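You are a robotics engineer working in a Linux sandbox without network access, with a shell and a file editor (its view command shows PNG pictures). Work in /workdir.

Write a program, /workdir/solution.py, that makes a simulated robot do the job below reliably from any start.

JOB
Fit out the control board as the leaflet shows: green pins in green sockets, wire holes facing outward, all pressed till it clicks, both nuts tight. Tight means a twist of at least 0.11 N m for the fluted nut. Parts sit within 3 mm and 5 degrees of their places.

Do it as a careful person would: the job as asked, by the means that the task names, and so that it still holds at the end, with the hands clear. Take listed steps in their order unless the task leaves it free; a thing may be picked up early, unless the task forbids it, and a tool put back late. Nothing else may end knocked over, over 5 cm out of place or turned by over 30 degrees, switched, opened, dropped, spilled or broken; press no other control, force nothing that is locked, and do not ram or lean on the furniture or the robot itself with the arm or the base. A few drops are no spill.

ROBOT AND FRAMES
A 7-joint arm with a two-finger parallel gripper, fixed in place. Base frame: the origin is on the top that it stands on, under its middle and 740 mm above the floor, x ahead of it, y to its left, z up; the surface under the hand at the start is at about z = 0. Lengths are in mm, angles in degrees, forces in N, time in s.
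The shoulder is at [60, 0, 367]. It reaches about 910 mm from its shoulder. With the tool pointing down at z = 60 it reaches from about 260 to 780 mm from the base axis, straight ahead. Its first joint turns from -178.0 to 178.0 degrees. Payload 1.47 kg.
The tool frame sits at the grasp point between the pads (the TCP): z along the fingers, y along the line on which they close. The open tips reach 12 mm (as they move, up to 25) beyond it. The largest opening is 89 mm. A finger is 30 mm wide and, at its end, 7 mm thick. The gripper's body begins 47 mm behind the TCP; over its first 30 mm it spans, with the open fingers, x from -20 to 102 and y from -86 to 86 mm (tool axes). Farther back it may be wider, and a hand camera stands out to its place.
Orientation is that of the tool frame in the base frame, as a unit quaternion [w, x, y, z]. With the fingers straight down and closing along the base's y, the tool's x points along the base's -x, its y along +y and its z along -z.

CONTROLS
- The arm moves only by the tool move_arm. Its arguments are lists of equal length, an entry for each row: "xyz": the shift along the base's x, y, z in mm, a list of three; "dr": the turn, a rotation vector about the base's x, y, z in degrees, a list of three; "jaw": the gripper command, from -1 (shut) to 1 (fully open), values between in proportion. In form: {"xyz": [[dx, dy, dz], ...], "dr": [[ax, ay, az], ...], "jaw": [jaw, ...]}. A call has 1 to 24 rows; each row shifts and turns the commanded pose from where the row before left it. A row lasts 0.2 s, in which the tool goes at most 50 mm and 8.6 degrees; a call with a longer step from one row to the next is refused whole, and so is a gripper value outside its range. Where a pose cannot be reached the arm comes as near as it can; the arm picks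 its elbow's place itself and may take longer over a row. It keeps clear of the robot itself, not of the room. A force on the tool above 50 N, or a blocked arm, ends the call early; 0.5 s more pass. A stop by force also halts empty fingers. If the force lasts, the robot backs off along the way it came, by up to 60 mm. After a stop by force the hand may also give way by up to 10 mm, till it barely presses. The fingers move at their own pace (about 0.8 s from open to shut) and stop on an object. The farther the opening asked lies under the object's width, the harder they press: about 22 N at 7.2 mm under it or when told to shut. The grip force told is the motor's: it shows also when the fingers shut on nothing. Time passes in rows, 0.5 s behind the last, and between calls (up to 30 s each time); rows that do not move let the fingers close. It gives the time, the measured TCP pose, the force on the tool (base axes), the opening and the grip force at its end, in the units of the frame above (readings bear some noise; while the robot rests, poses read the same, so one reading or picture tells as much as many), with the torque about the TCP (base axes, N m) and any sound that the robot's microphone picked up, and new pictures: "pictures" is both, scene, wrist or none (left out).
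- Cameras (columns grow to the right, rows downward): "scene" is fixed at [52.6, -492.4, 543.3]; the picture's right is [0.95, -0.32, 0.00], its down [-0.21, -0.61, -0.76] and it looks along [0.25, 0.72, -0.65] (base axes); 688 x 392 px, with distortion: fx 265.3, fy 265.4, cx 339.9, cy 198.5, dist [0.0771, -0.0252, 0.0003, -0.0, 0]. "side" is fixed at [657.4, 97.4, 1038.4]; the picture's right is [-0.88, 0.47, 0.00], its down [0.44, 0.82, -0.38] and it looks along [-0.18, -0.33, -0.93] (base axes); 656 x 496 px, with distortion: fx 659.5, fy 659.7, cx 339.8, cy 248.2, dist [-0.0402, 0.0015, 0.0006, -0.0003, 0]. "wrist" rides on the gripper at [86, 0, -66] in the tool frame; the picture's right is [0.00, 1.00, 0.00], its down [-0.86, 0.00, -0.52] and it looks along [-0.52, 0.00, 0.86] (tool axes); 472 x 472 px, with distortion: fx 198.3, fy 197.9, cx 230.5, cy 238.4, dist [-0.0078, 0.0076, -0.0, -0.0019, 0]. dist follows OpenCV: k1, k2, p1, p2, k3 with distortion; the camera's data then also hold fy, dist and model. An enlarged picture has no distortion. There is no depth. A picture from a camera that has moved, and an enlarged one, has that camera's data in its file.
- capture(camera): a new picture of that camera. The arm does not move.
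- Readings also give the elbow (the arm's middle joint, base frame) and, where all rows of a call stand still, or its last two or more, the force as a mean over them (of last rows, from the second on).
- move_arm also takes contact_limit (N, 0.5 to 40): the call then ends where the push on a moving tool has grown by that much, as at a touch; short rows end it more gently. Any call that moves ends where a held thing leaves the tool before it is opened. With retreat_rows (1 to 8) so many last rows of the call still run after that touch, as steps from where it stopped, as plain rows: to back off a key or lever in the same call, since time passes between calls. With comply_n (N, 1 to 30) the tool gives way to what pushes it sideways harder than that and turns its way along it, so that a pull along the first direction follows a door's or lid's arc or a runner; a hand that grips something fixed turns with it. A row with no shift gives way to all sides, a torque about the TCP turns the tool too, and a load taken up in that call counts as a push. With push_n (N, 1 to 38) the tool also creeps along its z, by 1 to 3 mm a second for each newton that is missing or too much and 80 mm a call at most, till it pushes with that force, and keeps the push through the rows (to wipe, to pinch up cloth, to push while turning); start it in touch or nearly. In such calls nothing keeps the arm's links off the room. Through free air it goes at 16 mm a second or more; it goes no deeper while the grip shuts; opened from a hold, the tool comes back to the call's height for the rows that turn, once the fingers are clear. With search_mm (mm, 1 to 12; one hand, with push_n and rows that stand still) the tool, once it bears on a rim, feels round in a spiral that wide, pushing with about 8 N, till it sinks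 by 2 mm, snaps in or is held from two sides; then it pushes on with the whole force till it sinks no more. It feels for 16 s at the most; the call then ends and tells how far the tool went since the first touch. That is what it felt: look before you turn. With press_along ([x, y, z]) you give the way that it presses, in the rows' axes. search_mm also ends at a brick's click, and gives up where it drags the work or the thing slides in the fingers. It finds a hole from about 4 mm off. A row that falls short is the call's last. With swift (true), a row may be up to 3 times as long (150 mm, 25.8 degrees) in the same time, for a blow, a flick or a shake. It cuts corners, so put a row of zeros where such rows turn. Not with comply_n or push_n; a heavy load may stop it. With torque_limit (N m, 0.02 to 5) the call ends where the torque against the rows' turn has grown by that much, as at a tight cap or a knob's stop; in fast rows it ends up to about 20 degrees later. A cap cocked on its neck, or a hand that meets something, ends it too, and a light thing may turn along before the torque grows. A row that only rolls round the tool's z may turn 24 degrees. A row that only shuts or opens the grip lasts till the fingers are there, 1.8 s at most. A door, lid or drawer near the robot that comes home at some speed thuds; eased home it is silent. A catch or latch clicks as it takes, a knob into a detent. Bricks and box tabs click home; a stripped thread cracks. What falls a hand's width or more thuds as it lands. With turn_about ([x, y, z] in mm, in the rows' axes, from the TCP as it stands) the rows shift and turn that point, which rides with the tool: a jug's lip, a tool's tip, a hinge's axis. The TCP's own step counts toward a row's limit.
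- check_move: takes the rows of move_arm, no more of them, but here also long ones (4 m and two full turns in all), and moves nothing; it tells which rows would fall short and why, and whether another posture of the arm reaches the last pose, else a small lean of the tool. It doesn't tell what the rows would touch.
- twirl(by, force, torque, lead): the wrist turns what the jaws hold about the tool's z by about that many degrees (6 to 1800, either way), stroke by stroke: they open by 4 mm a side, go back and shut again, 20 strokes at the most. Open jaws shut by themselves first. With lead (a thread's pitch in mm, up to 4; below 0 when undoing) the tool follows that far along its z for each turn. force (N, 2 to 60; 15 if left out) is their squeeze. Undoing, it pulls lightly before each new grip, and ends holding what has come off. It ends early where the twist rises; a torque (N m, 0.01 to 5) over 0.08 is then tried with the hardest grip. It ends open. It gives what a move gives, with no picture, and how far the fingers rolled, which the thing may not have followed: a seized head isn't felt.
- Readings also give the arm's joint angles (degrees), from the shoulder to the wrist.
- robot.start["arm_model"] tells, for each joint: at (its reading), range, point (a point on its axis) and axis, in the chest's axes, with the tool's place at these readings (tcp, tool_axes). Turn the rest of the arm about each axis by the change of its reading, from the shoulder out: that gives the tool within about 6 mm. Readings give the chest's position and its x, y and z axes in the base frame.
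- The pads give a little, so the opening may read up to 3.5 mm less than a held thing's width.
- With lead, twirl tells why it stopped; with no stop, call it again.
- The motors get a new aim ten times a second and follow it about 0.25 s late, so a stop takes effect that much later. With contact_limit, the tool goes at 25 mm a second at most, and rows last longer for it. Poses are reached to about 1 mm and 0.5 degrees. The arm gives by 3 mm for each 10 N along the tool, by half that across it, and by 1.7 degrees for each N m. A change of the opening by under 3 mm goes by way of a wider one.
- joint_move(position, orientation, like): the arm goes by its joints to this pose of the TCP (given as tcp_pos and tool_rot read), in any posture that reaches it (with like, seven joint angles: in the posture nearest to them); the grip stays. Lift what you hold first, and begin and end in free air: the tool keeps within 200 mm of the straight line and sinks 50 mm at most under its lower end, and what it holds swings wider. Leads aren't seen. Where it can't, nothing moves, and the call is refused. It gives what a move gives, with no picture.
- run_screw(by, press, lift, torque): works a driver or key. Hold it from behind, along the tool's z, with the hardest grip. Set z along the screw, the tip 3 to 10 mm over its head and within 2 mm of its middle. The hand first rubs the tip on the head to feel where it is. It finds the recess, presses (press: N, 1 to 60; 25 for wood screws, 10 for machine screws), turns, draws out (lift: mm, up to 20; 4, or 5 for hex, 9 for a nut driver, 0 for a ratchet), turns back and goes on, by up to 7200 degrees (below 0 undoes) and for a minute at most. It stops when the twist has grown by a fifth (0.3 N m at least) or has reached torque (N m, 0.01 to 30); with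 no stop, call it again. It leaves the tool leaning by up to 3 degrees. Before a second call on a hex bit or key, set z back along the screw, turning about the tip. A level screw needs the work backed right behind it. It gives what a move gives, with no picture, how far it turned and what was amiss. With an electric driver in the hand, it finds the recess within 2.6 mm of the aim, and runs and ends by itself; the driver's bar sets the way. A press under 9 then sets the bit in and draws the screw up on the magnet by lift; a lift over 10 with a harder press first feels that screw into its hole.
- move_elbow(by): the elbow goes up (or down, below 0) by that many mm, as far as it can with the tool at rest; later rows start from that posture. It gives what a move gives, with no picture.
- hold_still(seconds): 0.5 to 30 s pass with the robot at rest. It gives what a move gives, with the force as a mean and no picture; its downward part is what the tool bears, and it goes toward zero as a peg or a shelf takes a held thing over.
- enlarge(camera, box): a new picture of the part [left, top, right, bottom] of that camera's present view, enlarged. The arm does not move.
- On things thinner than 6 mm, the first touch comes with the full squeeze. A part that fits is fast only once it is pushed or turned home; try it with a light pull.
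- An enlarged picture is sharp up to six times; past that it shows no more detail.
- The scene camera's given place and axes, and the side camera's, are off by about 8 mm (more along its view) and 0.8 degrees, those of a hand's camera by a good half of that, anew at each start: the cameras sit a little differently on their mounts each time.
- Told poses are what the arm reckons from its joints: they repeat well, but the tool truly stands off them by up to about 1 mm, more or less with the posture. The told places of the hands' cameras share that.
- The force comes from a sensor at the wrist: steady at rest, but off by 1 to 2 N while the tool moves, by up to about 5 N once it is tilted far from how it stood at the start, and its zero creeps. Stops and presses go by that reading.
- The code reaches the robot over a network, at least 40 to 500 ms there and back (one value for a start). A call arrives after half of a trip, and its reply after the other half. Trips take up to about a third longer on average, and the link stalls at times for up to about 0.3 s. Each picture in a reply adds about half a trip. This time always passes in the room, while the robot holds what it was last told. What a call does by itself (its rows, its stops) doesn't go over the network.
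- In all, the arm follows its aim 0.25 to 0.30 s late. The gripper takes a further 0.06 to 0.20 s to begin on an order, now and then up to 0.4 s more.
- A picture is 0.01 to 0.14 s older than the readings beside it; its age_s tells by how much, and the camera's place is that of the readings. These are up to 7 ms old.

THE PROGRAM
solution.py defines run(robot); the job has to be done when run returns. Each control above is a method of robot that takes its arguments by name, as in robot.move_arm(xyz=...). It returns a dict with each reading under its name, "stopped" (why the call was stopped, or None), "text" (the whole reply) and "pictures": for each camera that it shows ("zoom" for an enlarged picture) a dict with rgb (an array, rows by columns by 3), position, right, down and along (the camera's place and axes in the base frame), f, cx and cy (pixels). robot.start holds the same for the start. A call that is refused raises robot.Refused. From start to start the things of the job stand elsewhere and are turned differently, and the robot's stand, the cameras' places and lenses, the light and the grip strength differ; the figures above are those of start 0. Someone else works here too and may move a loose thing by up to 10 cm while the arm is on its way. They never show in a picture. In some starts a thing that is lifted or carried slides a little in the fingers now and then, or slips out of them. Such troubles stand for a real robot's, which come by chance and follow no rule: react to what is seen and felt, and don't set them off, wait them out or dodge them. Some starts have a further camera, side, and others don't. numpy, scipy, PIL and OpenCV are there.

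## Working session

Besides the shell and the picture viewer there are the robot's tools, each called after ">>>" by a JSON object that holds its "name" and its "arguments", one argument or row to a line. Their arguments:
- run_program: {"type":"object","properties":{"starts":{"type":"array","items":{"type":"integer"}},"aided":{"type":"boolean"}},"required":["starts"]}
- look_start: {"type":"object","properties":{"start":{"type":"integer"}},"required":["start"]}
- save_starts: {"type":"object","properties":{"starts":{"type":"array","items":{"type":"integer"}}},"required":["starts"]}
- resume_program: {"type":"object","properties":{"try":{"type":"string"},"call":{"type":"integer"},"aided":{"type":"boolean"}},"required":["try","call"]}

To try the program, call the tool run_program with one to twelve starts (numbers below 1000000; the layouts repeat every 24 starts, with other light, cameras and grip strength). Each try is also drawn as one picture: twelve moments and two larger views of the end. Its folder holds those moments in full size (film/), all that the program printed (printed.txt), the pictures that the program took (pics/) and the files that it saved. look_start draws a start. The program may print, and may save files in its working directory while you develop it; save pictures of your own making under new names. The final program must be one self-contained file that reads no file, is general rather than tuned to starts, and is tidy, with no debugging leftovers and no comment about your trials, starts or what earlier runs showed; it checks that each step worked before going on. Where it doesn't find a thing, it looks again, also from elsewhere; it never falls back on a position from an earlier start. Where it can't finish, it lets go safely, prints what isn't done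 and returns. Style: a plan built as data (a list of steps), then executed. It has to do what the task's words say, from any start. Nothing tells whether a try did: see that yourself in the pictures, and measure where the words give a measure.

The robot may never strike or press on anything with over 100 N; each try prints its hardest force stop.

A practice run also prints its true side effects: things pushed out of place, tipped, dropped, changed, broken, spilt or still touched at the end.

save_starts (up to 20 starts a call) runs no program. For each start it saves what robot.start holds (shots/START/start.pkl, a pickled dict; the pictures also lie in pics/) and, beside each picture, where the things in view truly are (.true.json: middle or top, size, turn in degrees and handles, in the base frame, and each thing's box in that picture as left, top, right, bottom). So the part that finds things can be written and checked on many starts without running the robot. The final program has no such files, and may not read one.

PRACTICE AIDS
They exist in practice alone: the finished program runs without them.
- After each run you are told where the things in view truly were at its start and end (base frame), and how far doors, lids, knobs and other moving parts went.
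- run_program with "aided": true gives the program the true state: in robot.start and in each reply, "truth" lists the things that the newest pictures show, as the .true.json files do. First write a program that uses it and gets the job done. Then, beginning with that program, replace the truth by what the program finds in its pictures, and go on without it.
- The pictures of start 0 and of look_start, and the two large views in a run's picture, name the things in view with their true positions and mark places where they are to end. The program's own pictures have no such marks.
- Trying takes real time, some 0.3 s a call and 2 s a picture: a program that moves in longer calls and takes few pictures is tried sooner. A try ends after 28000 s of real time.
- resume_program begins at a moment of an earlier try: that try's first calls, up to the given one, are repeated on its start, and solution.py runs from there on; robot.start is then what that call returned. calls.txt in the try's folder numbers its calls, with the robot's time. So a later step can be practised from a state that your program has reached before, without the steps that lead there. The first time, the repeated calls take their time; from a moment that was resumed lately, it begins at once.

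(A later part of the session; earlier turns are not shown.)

```bash
cd /workdir && wc -l src/*.py && cat shim.py && cat build.py
```

```text
    67 src/a_geom.py
    29 src/b_colour.py
    69 src/b_shape.py
   121 src/c_models.py
   164 src/d_find.py
   157 src/d_vision.py
   150 src/e_arm.py
    69 src/f_eye.py
   100 src/g_kinds.py
   249 src/h_room.py
   297 src/i_scout.py
   269 src/j_hand.py
   279 src/k_fit.py
    47 src/l_plan.py
  2067 total
# ---- dev shim
import pickle as _pk, time as _tm, os as _os, traceback as _tb
np.set_printoptions(suppress=True,linewidth=200,precision=2)
_log=open('log.txt','w'); _n=[0]; _S={'calls':0}
def log(*a): print(f"[{_S['calls']}]",*a,file=_log,flush=True)
def _overlay(view,scene,name):
    rgb=np.clip((view.image-0.05)*view.bench,0,255); im=(255*(rgb[:,:,::-1]/255.)**0.75).astype(np.uint8).copy()
    b,p=scene[0]; e=visible_edges(b,p,list(scene[1:]),view,step=4)
    for u in e.pixels: cv2.circle(im,tuple(np.round(u).astype(int).tolist()),0,(0,255,255),-1)
    cv2.imwrite(f'v{_S["calls"]:04d}_{name}.jpg',im)
def _name(body):
    for k,v in globals().items():
        if isinstance(v,Kind) and v.body is body: return k
    return 'BOARD' if body is BOARD else 'FINGERS'
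_sight=sight; _search=search
def sight(body,pose,view,leeway,others=(),*a,**k):
    s=_sight(body,pose,view,leeway,others,*a,**k); _S['view']=view
    if not _S.get('in'):
        import sys; fr=sys._getframe(1); me=fr.f_locals.get('self'); arm=getattr(me,'arm',None)
        with open('sights.pkl','ab') as fh: _pk.dump(dict(call=_S['calls'],who=fr.f_code.co_name,name=_name(body),prior=pose,pose=s.pose,q=s.quality,a=s.agreement,leeway=leeway,camera=view.camera,bench=view.bench,tool=arm and arm.pose,opening=arm and arm.opening),fh)
        log('  sight',_name(body),'d',apply(s.pose,body.middle)-apply(pose,body.middle),six_of(s.pose@inv(pose))[3:],'q %.2f a %.2f'%s[1:3]); _overlay(view,[(body,s.pose)]+list(others),_name(body))
    return s
def search(body,rests,view,near,within,others=(),*a,**k):
    _S['in']=1; t=_tm.time(); s=_search(body,rests,view,near,within,others,*a,**k); _S['in']=0
    log('  search',_name(body),len(rests),'at',apply(s.pose,body.middle),'yaw %.0f tilt %.0f'%(heading(s.pose[:,0]),angle_between(s.pose[:3,2],UP)),'q %.2f a %.2f'%s[1:3],'%.1fs'%(_tm.time()-t)); _overlay(view,[(body,s.pose)]+list(others),'s_'+_name(body))
    return s
_sa=search_askew
def search_askew(body,view,near,within,scene):
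    _S['in']=1; t=_tm.time(); s=_sa(body,view,near,within,scene); _S['in']=0; m=apply(s.pose,body.middle)
    log('  askew',_name(body),'at',m,'tilt %.0f'%angle_between(s.pose[:3,2],UP),'q %.2f a %.2f'%s[1:3],'%.1fs'%(_tm.time()-t),_truth(m)); _overlay(view,[(body,s.pose)]+list(scene),'a_'+_name(body))
    _pk.dump(dict(name=_name(body),near=near,within=within,scene=[(_name(b),p) for b,p in scene],camera=view.camera,bench=view.bench,truth=_S.get('truth')),open(f'a{_S["calls"]:04d}.pkl','wb'))
    return s
_slide_of=slide_of
def slide_of(marks,view,tool):
    t=_tm.time(); m,g=_slide_of(marks,view,tool); c=marks.points.mean(0)
    log('  slide',apply(m,c)-c,'pitch %.1f gain %.3f n %d %.1fs'%(six_of(m)[4],g,len(marks.points),_tm.time()-t))
    rgb=np.clip((view.image-0.05)*view.bench,0,255); im=(255*(rgb[:,:,::-1]/255.)**0.75).astype(np.uint8).copy()
    for u in view.project(apply(tool,marks.points)): cv2.circle(im,tuple(np.round(u).astype(int).tolist()),0,(0,255,255),-1)
    for u in view.project(apply(tool@m,marks.points)): cv2.circle(im,tuple(np.round(u).astype(int).tolist()),0,(255,0,255),-1)
    cv2.imwrite(f'v{_S["calls"]:04d}_slide.jpg',im)
    _pk.dump(dict(points=marks.points,normals=marks.normals,camera=view.camera,f=view.f,centre=view.centre,bench=view.bench,tool=tool,truth=_S.get('truth')),open(f's{_S["calls"]:04d}.pkl','wb'))
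    return m,g
class _Robot:
    def __init__(s,r): s.r=r; s.start=r.start; s.Refused=r.Refused
    def __getattr__(s,n):
        def f(**k):
            _S['calls']+=1
            try: r=getattr(s.r,n)(**k)
            except s.Refused as e: log(n,'REFUSED',str(e)[:200]); raise
            if 'truth' in r and n=='enlarge': _S['truth']=r['truth']
            if n=='enlarge' and not _S.get('k'): _S['k']=1; log('enlarge keys',list(r))
            if n=='enlarge' and any(w in r['text'] for w in ('heard','snap','thud')): log('enlarge HEARD',r['text'][:300])
            if n!='enlarge':
                o={a:b for a,b in k.items() if a not in('xyz','dr','jaw','position','orientation','like')}
                extra={a:b for a,b in r.items() if a not in s.start and a not in('truth','mean force','stops so far') and not a.startswith('stopped') and not a.startswith('joints allow')}
                log(n,len(k.get('xyz',[])) or '',o or '','t',r['time'],r['tcp_pos'],'F',r['contact_force'],'w',r['gripper_width'],r['gripper_force'],'j',(str(np.round(r['joint angles']).astype(int))+(' DEV %.0f'%np.abs(np.array(r['joint angles'])-k['like']).max() if np.abs(np.array(r['joint angles'])-k['like']).max()>25 else '')) if n=='joint_move' else '',(r['stopped'] or '').replace('the force on the tool changed by as much as was asked','TOUCH').split('; the commanded')[0][:140],extra or '','')
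            return r
        return f
def _trace(cls,name,fmt):
    f=getattr(cls,name)
    def g(s,*a,**k):
        t=_tm.time()
        try: r=f(s,*a,**k)
        except Trouble as e: log('!!',name,'TROUBLE',e); raise
        log('--',name,fmt(s,a,r),'%.0fs'%(_tm.time()-t)); return r
    setattr(cls,name,g)
def _truth(p):
    T=_S.get('truth')
    if not T: return ''
    L=T if isinstance(T,list) else T.get('things',[])
    if not L: return ''
    t=min(L,key=lambda t:norm(np.array(t['centre'])-p)); return f"TRUE {t['name']} d {np.array(t['centre'])-p} yaw {t['yaw']} tilt {t['tilt']}"
if 'Fitter' in globals():
    _ln=lambda T:'%.0f'%angle_between(T[:3,2],-UP)
    _hp=lambda s:apply(s.arm.pose@s.hold.pose,s.hold.body.middle)
    _trace(Fitter,'choose',lambda s,a,r:f"{a[0].name}: at {r[0].middle()} lean {_ln(r[0].pose@r[1].tool)}/{r[1].goal and _ln(r[1].goal.pose@r[1].tool)} w {r[1].width:.1f} cost {r[1].cost:.1f} {'ROUGH' if r[1].goal is None else 'STAGE' if r[1].goal.onward else ''}")
    _trace(Hand,'close_on',lambda s,a,r:f"vs plan {six_of(s.hold.pose@a[1].tool)} marks {len(s.hold.marks.points)} z {a[0].pose[2,3]:.1f} {_truth(_hp(s))}")
    _trace(Hand,'check_hold',lambda s,a,r:f"{'SLID '+str(apply(s.hold.pose,s.hold.body.middle)-apply(s.hold.taken,s.hold.body.middle))+str(six_of(s.hold.pose@inv(s.hold.taken))[3:]) if r else ''} {_truth(_hp(s))}")
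    def _flip(s,a,r):
        t=a[0]
        if len(t.kind.symmetries)>1: return _truth(t.middle())
        _S['in']=1; m=[sight(t.kind.body,t.pose@turn(z=y),_S['view'],AT_REST,s.scene(t),2) for y in (0,180)]; _S['in']=0
        return 'flip q %.2f/%.2f a %.2f/%.2f'%(m[0][1],m[1][1],m[0][2],m[1][2])+' yaw %.0f '%heading(t.pose[:,0])+_truth(t.middle())
    _trace(Hand,'look_again',_flip)
    _trace(Fitter,'line_up',lambda s,a,r:f"home {r:.1f}")
    _trace(Hand,'set_down',lambda s,a,r:"")
    _trace(Fitter,'standing_in',lambda s,a,r:f"{r is not None}")
    _trace(Hand,'lay_aside',lambda s,a,r:"")
    _trace(Hand,'drag_clear',lambda s,a,r:f"{a[0].middle()}")
    _poa=Scout.pick_out_askew
    def _pa(s,kind,view):
        _pk.dump(dict(name=_name(kind.body),scene=[(_name(b),p) for b,p in s.room.scene()],camera=view.camera,bench=view.bench,truth=_S.get('truth'),tool=s.arm.pose),open(f'w{_S["calls"]:04d}.pkl','wb'))
        return _poa(s,kind,view)
    Scout.pick_out_askew=_pa
    def _hs(s,a,r):
        st,t=a; out=f"{r:.1f}"
        if len(st.kind.symmetries)==1:
            _S['in']=1; m=[sight(st.kind.body,s.room.board@st.seat@turn(z=y),_S['view'],[0.3,0.3,2,1,1,3],s.scene(t)) for y in (0,180)]; _S['in']=0
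            out+=' flip q %.2f/%.2f a %.2f/%.2f'%(m[0][1],m[1][1],m[0][2],m[1][2])
        return out+' '+_truth(apply(s.room.board@st.seat,st.kind.body.middle))
    _trace(Fitter,'height_seen',_hs)
    _trace(Fitter,'recover',lambda s,a,r:"")
    _trace(Scout,'seek',lambda s,a,r:a[0].name)
    _trace(Scout,'survey',lambda s,a,r:f"{len(s.room.loose)} parts, err {six_of(s.eye.error)}")
    _trace(Fitter,'attempt',lambda s,a,r:"DONE "+a[0].name)
    _way=Scout.way_to
    def _wt(s,goal,joints,load):
        r=_way(s,goal,joints,load)
        if r is None:
            log('NO WAY from',s.arm.joints,'to',joints); room=s.room
            _pk.dump(dict(goal=goal,joints=joints,load=load,at=s.arm.joints,pose=s.arm.pose,opening=s.arm.opening,board=room.board,loose=[(_name(t.kind.body),t.pose) for t in room.loose],fitted=[x.name for x in room.fitted]),open(f'noway{_S["calls"]}.pkl','wb'))
        return r
    Scout.way_to=_wt
    _survey=Scout.survey
    def _sv(s,kinds):
        _survey(s,kinds); room=s.room
        _pk.dump(dict(error=s.eye.error,bench=s.eye.bench,board=room.board,loose=[(_name(t.kind.body),t.pose) for t in room.loose],tall=room.tall,clutter=room.clutter,bare=room.bare,bearing=s.bearing,start={k:v for k,v in s.arm.robot.start.items() if k!='pictures'}),open('world.pkl','wb'))
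    Scout.survey=_sv
if 'run' in globals():
    _run=run
    def run(robot):
        t=_tm.time()
        try: _run(_Robot(robot))
        finally: print('real %.0f s'%(_tm.time()-t))
import glob,sys
code=''.join(open(f).read() for f in sorted(glob.glob('/workdir/src/*.py'))).rstrip()+'\n'
for extra in sys.argv[1:]: code+='\n\n'+open(f'/workdir/{extra}').read()
open('/workdir/solution.py','w').write(code)
```

```bash
cd /workdir && cat src/g_kinds.py src/h_room.py
```

```text
# ---------------------------------------------------------------- kinds of part, and how they can be held

FINGER_PLAY = 7.0
SIDE_STEPS = np.arange(-20.0, 21.0)

# Two opposite faces: the turn of their normal from the part's y, their distance and their extent,
# the slope of the normal, and the steps in which the hand's pitch about it is tried.
Pinch = namedtuple("Pinch", "angle width breadth bottom top slope stride", defaults=[0, 15])
# The deepest useful pose of the tool in the part's frame, the face's square millimetres in the tool's
# x and z, and the room that the part itself leaves the hand.
Grip = namedtuple("Grip", "tool width boxes face room")


def room_ahead(tool, boxes, points, floor, steps=SIDE_STEPS, behind=0.0):
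    """How far the hand may go along its z (below 0: must draw back), for each step along its x.

    points: x, y, z and the margin to keep from each. behind: so much of the way there must be free too.
    """
    up = tool[2, :3]
    height = (np.where(up > 0, boxes[:, 0], boxes[:, 1]) @ up).min() + tool[2, 3] - floor
    room = (height + steps * up[0]) / max(-up[2], 0.05)
    local = np.c_[apply(inv(tool), points[:, :3]), points[:, 3]]
    x, y, z, margin = local[(np.abs(local[:, :3] - [25, 0, -160]) < [130, 115, 205]).all(1)].T
    for low, high in boxes:
        near = (y + margin > low[1]) & (y - margin < high[1]) & (z + margin > low[2] - behind) & (z - margin < high[2])
        if near.any():
            inside = np.abs(x[near, None] - steps - (low[0] + high[0]) / 2) < (high[0] - low[0]) / 2 + margin[near, None]
            room = np.minimum(room, np.where(inside, (z - margin - high[2])[near, None], np.inf).min(0))
    return room


def with_margin(points, margin):
    return np.c_[points, np.full(len(points), margin)]


def grips_at(body, pinch):
    across, along = np.arange(0.5 - pinch.breadth / 2, pinch.breadth / 2), np.arange(pinch.top - 0.5, pinch.bottom, -1)
    frame = shift(z=along.mean()) @ turn(z=pinch.angle) @ turn(x=pinch.slope)
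    face = apply(frame, [(x, 0, z) for x in across for z in along - along.mean()])
    boxes, grips = hand_boxes(pinch.width, pinch.width + FINGER_PLAY), []
    for pitch in range(-180, 180, pinch.stride):
        tool = frame @ turn(y=pitch) @ TOOL_DOWN
        depths = apply(inv(tool), face)[:, 2]
        tool = tool @ shift(z=min(depths.max() + 4, depths.min() + 18) - tip_reach(pinch.width))
        room = room_ahead(tool, boxes, with_margin(body.outline, 0.7), -1e6)
        grips.append(Grip(tool, pinch.width, boxes, apply(inv(tool), face)[:, ::2], np.minimum(room, 0)))
    return grips


def resting_poses(body, symmetries):
    """The different ways in which a body can lie on the bench, the most upright first."""
    planes = np.unique(ConvexHull(body.points).equations.round(4) + 0.0, axis=0)
    normals, heights = planes[:, :3], -(planes[:, :3] @ body.weight + planes[:, 3])
    nudged = [normals @ turn(*nudge)[:3, :3] for nudge in np.r_[6 * np.eye(3), -6 * np.eye(3)]]
    steady = np.all([(tilted @ normals.T / heights).argmax(1) == np.arange(len(planes)) for tilted in nudged], axis=0)
    downs = []
    for down in sorted(normals[steady], key=lambda n: (n[2], -abs(n[0]))):
        if all(angle_between(down, alike[:3, :3] @ other) > 17 for other in downs for alike in symmetries):
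            downs.append(down)
    poses = []
    for down in downs:
        pose = facing_down(down)
        poses.append(shift(*-apply(pose, body.weight)[:2], BENCH_TOP - apply(pose, body.points)[:, 2].min()) @ pose)
    return poses


class Kind:
    """A kind of part.

    folds: how often a turn repeats it. lean: how far the hand may lean when fitting it. firm: the mm² that
    the pads should hold then. perches: it is too flat to be taken firmly from the bench, and is first laid on a terminal block.
    """

    def __init__(self, name, body, colours, pinches, folds=1, lean=30, two_ended=False, firm=26, perches=False):
        self.name, self.body, self.colours, self.lean = name, body, [COLOUR_NAMES.index(c) for c in colours], lean
        self.firm, self.perches = firm, perches
        self.symmetries = [turn(z=360 * k / folds) for k in range(folds)]
        angles = sorted({(360 * k // folds + half) % 360 for k in range(folds) for half in (0, 180)})
        self.grips = [g for pinch in pinches for a in angles for g in grips_at(body, pinch._replace(angle=pinch.angle + a))]
        if two_ended:
            self.symmetries += [alike @ turned_about(body.middle, y=180) for alike in self.symmetries]
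        self.rests = resting_poses(body, self.symmetries)


DRIVER_PINCHES = [Pinch(0, 13.9, 9, 10.2, 22), Pinch(90, 8.9, 14, 10.2, 22), Pinch(0, 20.4, 16, 8.2, 10.2), Pinch(90, 16.7, 20, 8.2, 10.2)]
TERMINAL_PINCHES = [Pinch(0, 11.9, 14, 8.5, 22.5), Pinch(90, 15.4, 11, 8.5, 22.5)]
FUSE_PINCHES = [Pinch(0, 18.8, 5, 7, 19, stride=10), Pinch(0, 19, 5, 5, 14, slope=90)] + [Pinch(0, 25, 5, 6, 13, slope=a) for a in (-48, 48)]
AXIS_DRIVER = Kind("axis driver", driver_body("purple"), ["purple"], DRIVER_PINCHES)
EXTRUDER_DRIVER = Kind("extruder driver", driver_body("red"), ["red"], DRIVER_PINCHES)
GREEN_TERMINAL = Kind("green terminal block", terminal_body("green"), ["green"], TERMINAL_PINCHES)
ORANGE_TERMINAL = Kind("orange terminal block", terminal_body("orange"), ["orange"], TERMINAL_PINCHES)
BLUE_FUSE = Kind("blue fuse", fuse_body("blue"), ["blue"], FUSE_PINCHES, folds=2, firm=35, perches=True)
RED_FUSE = Kind("red fuse", fuse_body("red"), ["red"], FUSE_PINCHES, folds=2, firm=35, perches=True)
RADIO = Kind("radio module", radio_body(), ["white", "metal"], [Pinch(0, 24.9, 16, 8.2, 10.2), Pinch(90, 16.6, 20, 7.2, 10.2)])
SPACER = Kind("spacer", spacer_body(), ["yellow"], [Pinch(0, 14, 5, 0, 31.6)], folds=12, two_ended=True)
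BRACKET = Kind("fan bracket", bracket_body(), ["lime"], [Pinch(0, 45.8, 20, 0, 8)], folds=2, lean=15)
NUT = Kind("fluted nut", nut_body(), ["black"], [Pinch(0, 20.7, 6, 0, 11)], folds=10, lean=0)
FAN = Kind("fan", fan_body(), ["black", "yellow"], [Pinch(0, 40, 20, 0, 10)], folds=4, lean=15)


# ---------------------------------------------------------------- what stands on the bench, and ways past it

LIFT, DRAW_BACK = 20.0, 70.0
LEAST_AREA = 11


def is_within(body, pose, points, margin):
    local = apply(inv(pose), points)
    return ((local > body.low - margin) & (local < body.high + margin)).all(1)


class Thing:
    """A loose part and its pose.

    askew: it rests on something unforeseen, so that its pose is only roughly known.
    tries: how often it has been tried to make it fast there. has_clicked: it was heard to click there.
    """

    def __init__(self, kind, pose, askew=False, has_clicked=False):
        self.kind, self.pose, self.askew, self.tries, self.has_clicked = kind, pose, askew, 0, has_clicked

    def middle(self):
        return apply(self.pose, self.kind.body.middle)


class Room:
    """All that is known to take up space: the board, the parts, tall furniture and low clutter."""

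    def __init__(self, kinematics):
        self.kinematics, self.board, self.loose, self.fitted = kinematics, None, [], []
        self.clutter, self.bare = np.zeros((0, 3)), np.zeros((0, 3))
        self.set_tall(np.zeros((0, 3)))

    def set_tall(self, points):
        column = [apply(turn(z=a), [55, 0, z]) + self.kinematics.foot for a in range(0, 360, 20) for z in range(120, 440, 20)]
        self.tall = np.r_[points, column]
        self.tall_tree = KDTree(self.tall)

    def is_on_board(self, thing):
        return is_within(BOARD, self.board, [thing.middle() * [1, 1, 0]], 3)[0]

    def move_board(self, pose):
        for thing in filter(self.is_on_board, self.loose):
            thing.pose = pose @ inv(self.board) @ thing.pose
        self.board = pose

    def board_scene(self):
        return [] if self.board is None else [(BOARD, self.board)] + [(step.kind.body, self.board @ step.seat) for step in self.fitted]

    def scene(self, without=None):
        return self.board_scene() + [(thing.kind.body, thing.pose) for thing in self.loose if thing is not without]

    def obstacles(self, without=None):
        fixed = [with_margin(apply(pose, body.outline), 0.8) for body, pose in self.board_scene()]
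        loose = [with_margin(apply(t.pose, t.kind.body.outline), 2.5) for t in self.loose if t is not without]
        return np.concatenate(fixed + loose + [with_margin(self.clutter, 1.5), with_margin(self.tall, 11)])

    def spare_spots(self, without=None):
        """A few roomy places within easy reach, where a part can be set down."""
        reach = norm((self.bare - self.kinematics.foot)[:, :2], axis=1)
        places = self.bare[(reach > 380) & (reach < 590)]
        if not len(places):
            return []
        space = KDTree(self.obstacles(without)[:, :2]).query(places[:, :2])[0]
        merit = np.minimum(space, 90) - 0.05 * norm(places - self.board[:3, 3], axis=1)
        spots = []
        for k in np.argsort(-merit):
            if space[k] > 35 and len(spots) < 3 and all(norm(places[k] - spot) > 70 for spot in spots):
                spots.append(places[k] * [1, 1, 0])
        return spots

    def perches(self, kind):
        """The tops of the fitted terminal blocks, if this kind of part is laid on them."""
        return [self.board @ step.seat @ shift(z=step.kind.body.high[2] - BENCH_TOP) for step in self.fitted
                if kind.perches and step.kind in (GREEN_TERMINAL, ORANGE_TERMINAL)]

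    def is_in_view(self, place, tool):
        return self.tall_tree.query(np.linspace(place, apply(tool, CAMERA_PLACE), 25))[0].min() > 13

    def clearance(self, joints):
        """By how many mm the arm's links keep farther off the bench, tall things and its own column than they must."""
        points = self.kinematics.forward(joints)[1]
        links = np.concatenate([np.linspace(points[a], points[b], 8) for a, b in ((3, 4), (5, 6))])
        wrist = points[4] - self.kinematics.foot
        return min(links[:, 2].min() - 75, self.tall_tree.query(links)[0].min() - 68, max(norm(wrist[:2]) - 185, wrist[2] - 450))

    def posture(self, *tools, spare=0.0):
        """Joint angles for the last pose, if the arm reaches all of them in turn and stays clear."""
        joints = None
        for tool in tools:
            joints = self.kinematics.solve(tool) if joints is None else self.kinematics.refine(tool, joints)
            if joints is None or self.clearance(joints) < spare:
                return None
        return joints

    def way_is_clear(self, start, end, boxes, points, extra):
        """Whether hand and arm stay clear while the joints turn evenly; midway by an extra margin."""
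        ends = np.array([self.kinematics.forward(joints)[0][:3, 3] for joints in (start, end)])
        least = min(self.clearance(start), 0) - 2
        for joints in np.linspace(start, end, int(np.abs(end - start).max() / 3) + 3)[1:-1]:
            tool = self.kinematics.forward(joints)[0]
            margin = min(extra, 0.2 * norm(ends - tool[:3, 3], axis=1).min()) - 0.5
            if room_ahead(tool, boxes, points + [0, 0, 0, margin], 15, np.zeros(1))[0] < 0 or self.clearance(joints) < least:
                return False
        return True


def hover_over(tool):
    return shift(z=LIFT) @ tool @ shift(z=-DRAW_BACK)


def is_like(tool, others):
    return any(norm((tool - other)[:3, 3]) < 25 and np.trace(tool[:3, :3].T @ other[:3, :3]) > 2.9 for other in others)


class Stand:
    """A pose that a part has or is to have, with the cost of each grip that is possible there."""

    def __init__(self, kind, pose, floor, lean, points, foot, onward=None):
        self.kind, self.pose, self.floor, self.onward, self.rooms = kind, pose, floor, onward, {}
        self.points = points[norm(points[:, :3] - pose[:3, 3], axis=1) < 420]
        tools = pose @ np.array([grip.tool for grip in kind.grips])
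        leans = np.degrees(np.arccos(np.clip(-tools[:, 2, 2], -1, 1)))
        outward = (pose[:3, 3] - foot)[:2] / norm((pose[:3, 3] - foot)[:2])
        costs = 0.6 * (leans / 30) ** 2 + 0.15 * (1 + tools[:, :2, 1] @ [outward[1], -outward[0]])
        self.costs = {k: costs[k] for k in np.flatnonzero((leans < lean + 4) & (np.abs(tools[:, 2, 1]) < 0.3))}

    def room(self, k):
        if k not in self.rooms:
            grip = self.kind.grips[k]
            self.rooms[k] = room_ahead(self.pose @ grip.tool, grip.boxes, self.points, self.floor + 0.6, behind=DRAW_BACK)
        return self.rooms[k]


# Carrying a part from where it is to a goal, or with no goal to a spare spot: the tool's pose in the part's frame,
# the width that is pinched, and the opening on the way in.
Carry = namedtuple("Carry", "cost tool width opening goal")


def firmest_hold(grip, room):
    """The step along x and the depth at which the pads hold most of the face, and that area."""
    pad_end = np.maximum(room, -40) + tip_reach(grip.width) - 1.4
    inside = np.minimum(15 - np.abs(grip.face[:, :1] - SIDE_STEPS), pad_end - grip.face[:, 1:])
    areas = np.clip(inside + 0.5, 0, 1).sum(0)
    best = (areas * (1 - 0.004 * np.abs(SIDE_STEPS))).argmax()
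    return grip.tool @ shift(SIDE_STEPS[best], 0, room[best]), areas[best]


def rough_pinches(outline, frame):
    """Pinches that close along a frame's y on opposite spots of any shape: how well each holds, the tool's pose and the width."""
    x, y, z = apply(inv(frame), outline).T
    for side, depth in product((0, -7, 7, -11, 11, -14, 14, -17, 17), z.min() + np.array([3, 4.5, 6, 8, 10, 13])):
        inside = np.minimum(15 - np.abs(x - side), depth - z)
        touched = y[inside > -1]
        if len(touched) and np.ptp(touched) > 4:
            low, high = touched.min(), touched.max()
            spots = [np.c_[x, z, inside][(inside > 1.5) & (np.abs(y - end) < 0.8)] for end in (low, high)]
            if all(map(len, spots)):
                gaps = np.max([a.min(0) - b.max(0) for a, b in (spots, spots[::-1])], axis=0)
                skew = norm(np.maximum(gaps[:2], 0)) / (high - low)
                hold = min(np.sqrt(min(len(spot), 8)) / 2 + min(spot[:, 2].max(), 6) / 3 - norm(spot[:, :2].mean(0)) / 15 for spot in spots)
                if skew < 0.3:
                    yield hold - 4 * skew, frame @ shift(side, (low + high) / 2, depth - tip_reach(high - low)), high - low


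class Planner:
    """Chooses how to take a part to its seat: in one go, or setting it down on the way.

    firm: the mm² that the pads are to hold at the seat. shunned: poses of the tool that are not to be used.
    """

    def __init__(self, room, thing, seat, firm, shunned):
        self.room, self.kind, self.firm, self.shunned = room, thing.kind, firm, shunned
        self.points, self.spots, self.stages = room.obstacles(thing), room.spare_spots(thing), {}
        self.start = self.stand(thing.pose)
        self.seats = [self.stand(room.board @ seat @ alike, self.kind.lean) for alike in self.kind.symmetries]

    def stand(self, pose, lean=70, onward=None):
        floor = min(apply(pose, self.kind.body.points)[:, 2].min(), self.room.board[2, 3] + PCB_TOP)
        return Stand(self.kind, pose, floor, lean, self.points, self.room.kinematics.foot, onward)

    def best_carry(self, start, goals, least):
        pairs = sorted((cost + goal.costs[k], n, k) for n, goal in enumerate(goals) for k, cost in start.costs.items() if k in goal.costs)
        best, limit, hopeless = None, np.inf, set()
        for cost, n, k in pairs:
            grip, goal = self.kind.grips[k], goals[n]
            if cost + 25 / len(grip.face) >= limit or k in hopeless:
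                continue
            room = np.minimum(grip.room, start.room(k))
            if firmest_hold(grip, room)[1] < least:
                hopeless.add(k)
                continue
            tool, area = firmest_hold(grip, np.minimum(room, goal.room(k)))
            if area < least or cost + 25 / area >= limit:
                continue
            if not self.works(start, tool):
                hopeless.add(k)
            elif self.works(goal, tool) and (goal.onward is None or goal.onward(goal)):
                best = Carry(cost + 25 / area, tool, grip.width, grip.width + FINGER_PLAY, goal)
                limit = best.cost - 0.1
        return best

    def works(self, stand, grip):
        tool, middle = stand.pose @ grip, apply(stand.pose, self.kind.body.middle)
        return (not is_like(tool, self.shunned) and all(self.room.is_in_view(middle, pose) for pose in (tool, hover_over(tool)))
                and self.room.posture(shift(z=-3) @ tool, hover_over(tool), spare=7) is not None)

    def stage(self, level):
        """Stands on the terminal blocks (level 0), or at the spare spots in one way of lying each.

        Each tells whether the part gets on from there by way of lower levels.
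        """
        if level not in self.stages:
            places = [shift(*spot) for spot in self.spots] if level else self.room.perches(self.kind)
            onward = cache(lambda stand: self.next_carry(stand, level) is not None)
            self.stages[level] = [self.stand(place @ turn(z=yaw) @ self.kind.rests[max(level - 1, 0)], onward=onward)
                                  for place in places for yaw in range(0, 360, 30 if level else 180)]
        return self.stages[level]

    def next_carry(self, start, levels):
        carry = self.best_carry(start, self.seats, self.firm)
        for level in range(levels):
            carry = carry or self.best_carry(start, self.stage(level), LEAST_AREA)
        return carry

    def first_carry(self):
        down = self.start.pose[2, :3]
        gaps = [min(angle_between(down, alike[:3, :3] @ rest[2, :3]) for alike in self.kind.symmetries) for rest in self.kind.rests]
        return self.next_carry(self.start, int(np.argmin(gaps)) + 2)

    def rough_carry(self):
        """Any pinch that is good enough to move the part to a spare spot, however it lies."""
        pose, body, pinches = self.start.pose, self.kind.body, []
        centre, outline = apply(pose, body.weight), apply(pose, body.outline)
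        ground = relief(self.room.board_scene(), centre - 50, centre + 50, 2.5).reshape(-1, 3)
        near = np.r_[self.points[norm(self.points[:, :3] - centre, axis=1) < 60], with_margin(ground, 0.3)]
        for yaw, roll, lean in product(range(0, 180, 10), (0, -12, 12, -25, 25), range(-60, 61, 15)):
            frame = shift(*centre) @ turn(z=yaw) @ turn(x=roll) @ turn(y=lean) @ TOOL_DOWN
            pinches += [((lean / 50) ** 2 + abs(roll) / 50 - hold, tool, width) for hold, tool, width in rough_pinches(outline, frame)]
        pinches.sort(key=lambda pinch: pinch[0])
        for play, (cost, tool, width) in product((FINGER_PLAY - 1, 3.5), pinches):
            boxes = hand_boxes(width, width + play)
            if room_ahead(tool, boxes[:6], near, 0, np.zeros(1), DRAW_BACK)[0] >= 0:
                for turned in sorted((tool, tool @ turn(z=180)), key=lambda turned: turned[:3, 0] @ (centre - self.room.kinematics.foot)):
                    if room_ahead(turned, boxes, self.points, 0, np.zeros(1), DRAW_BACK)[0] >= 0 and self.works(self.start, inv(pose) @ turned):
                        return Carry(cost, inv(pose) @ turned, width, width + play, None)
        return None
```

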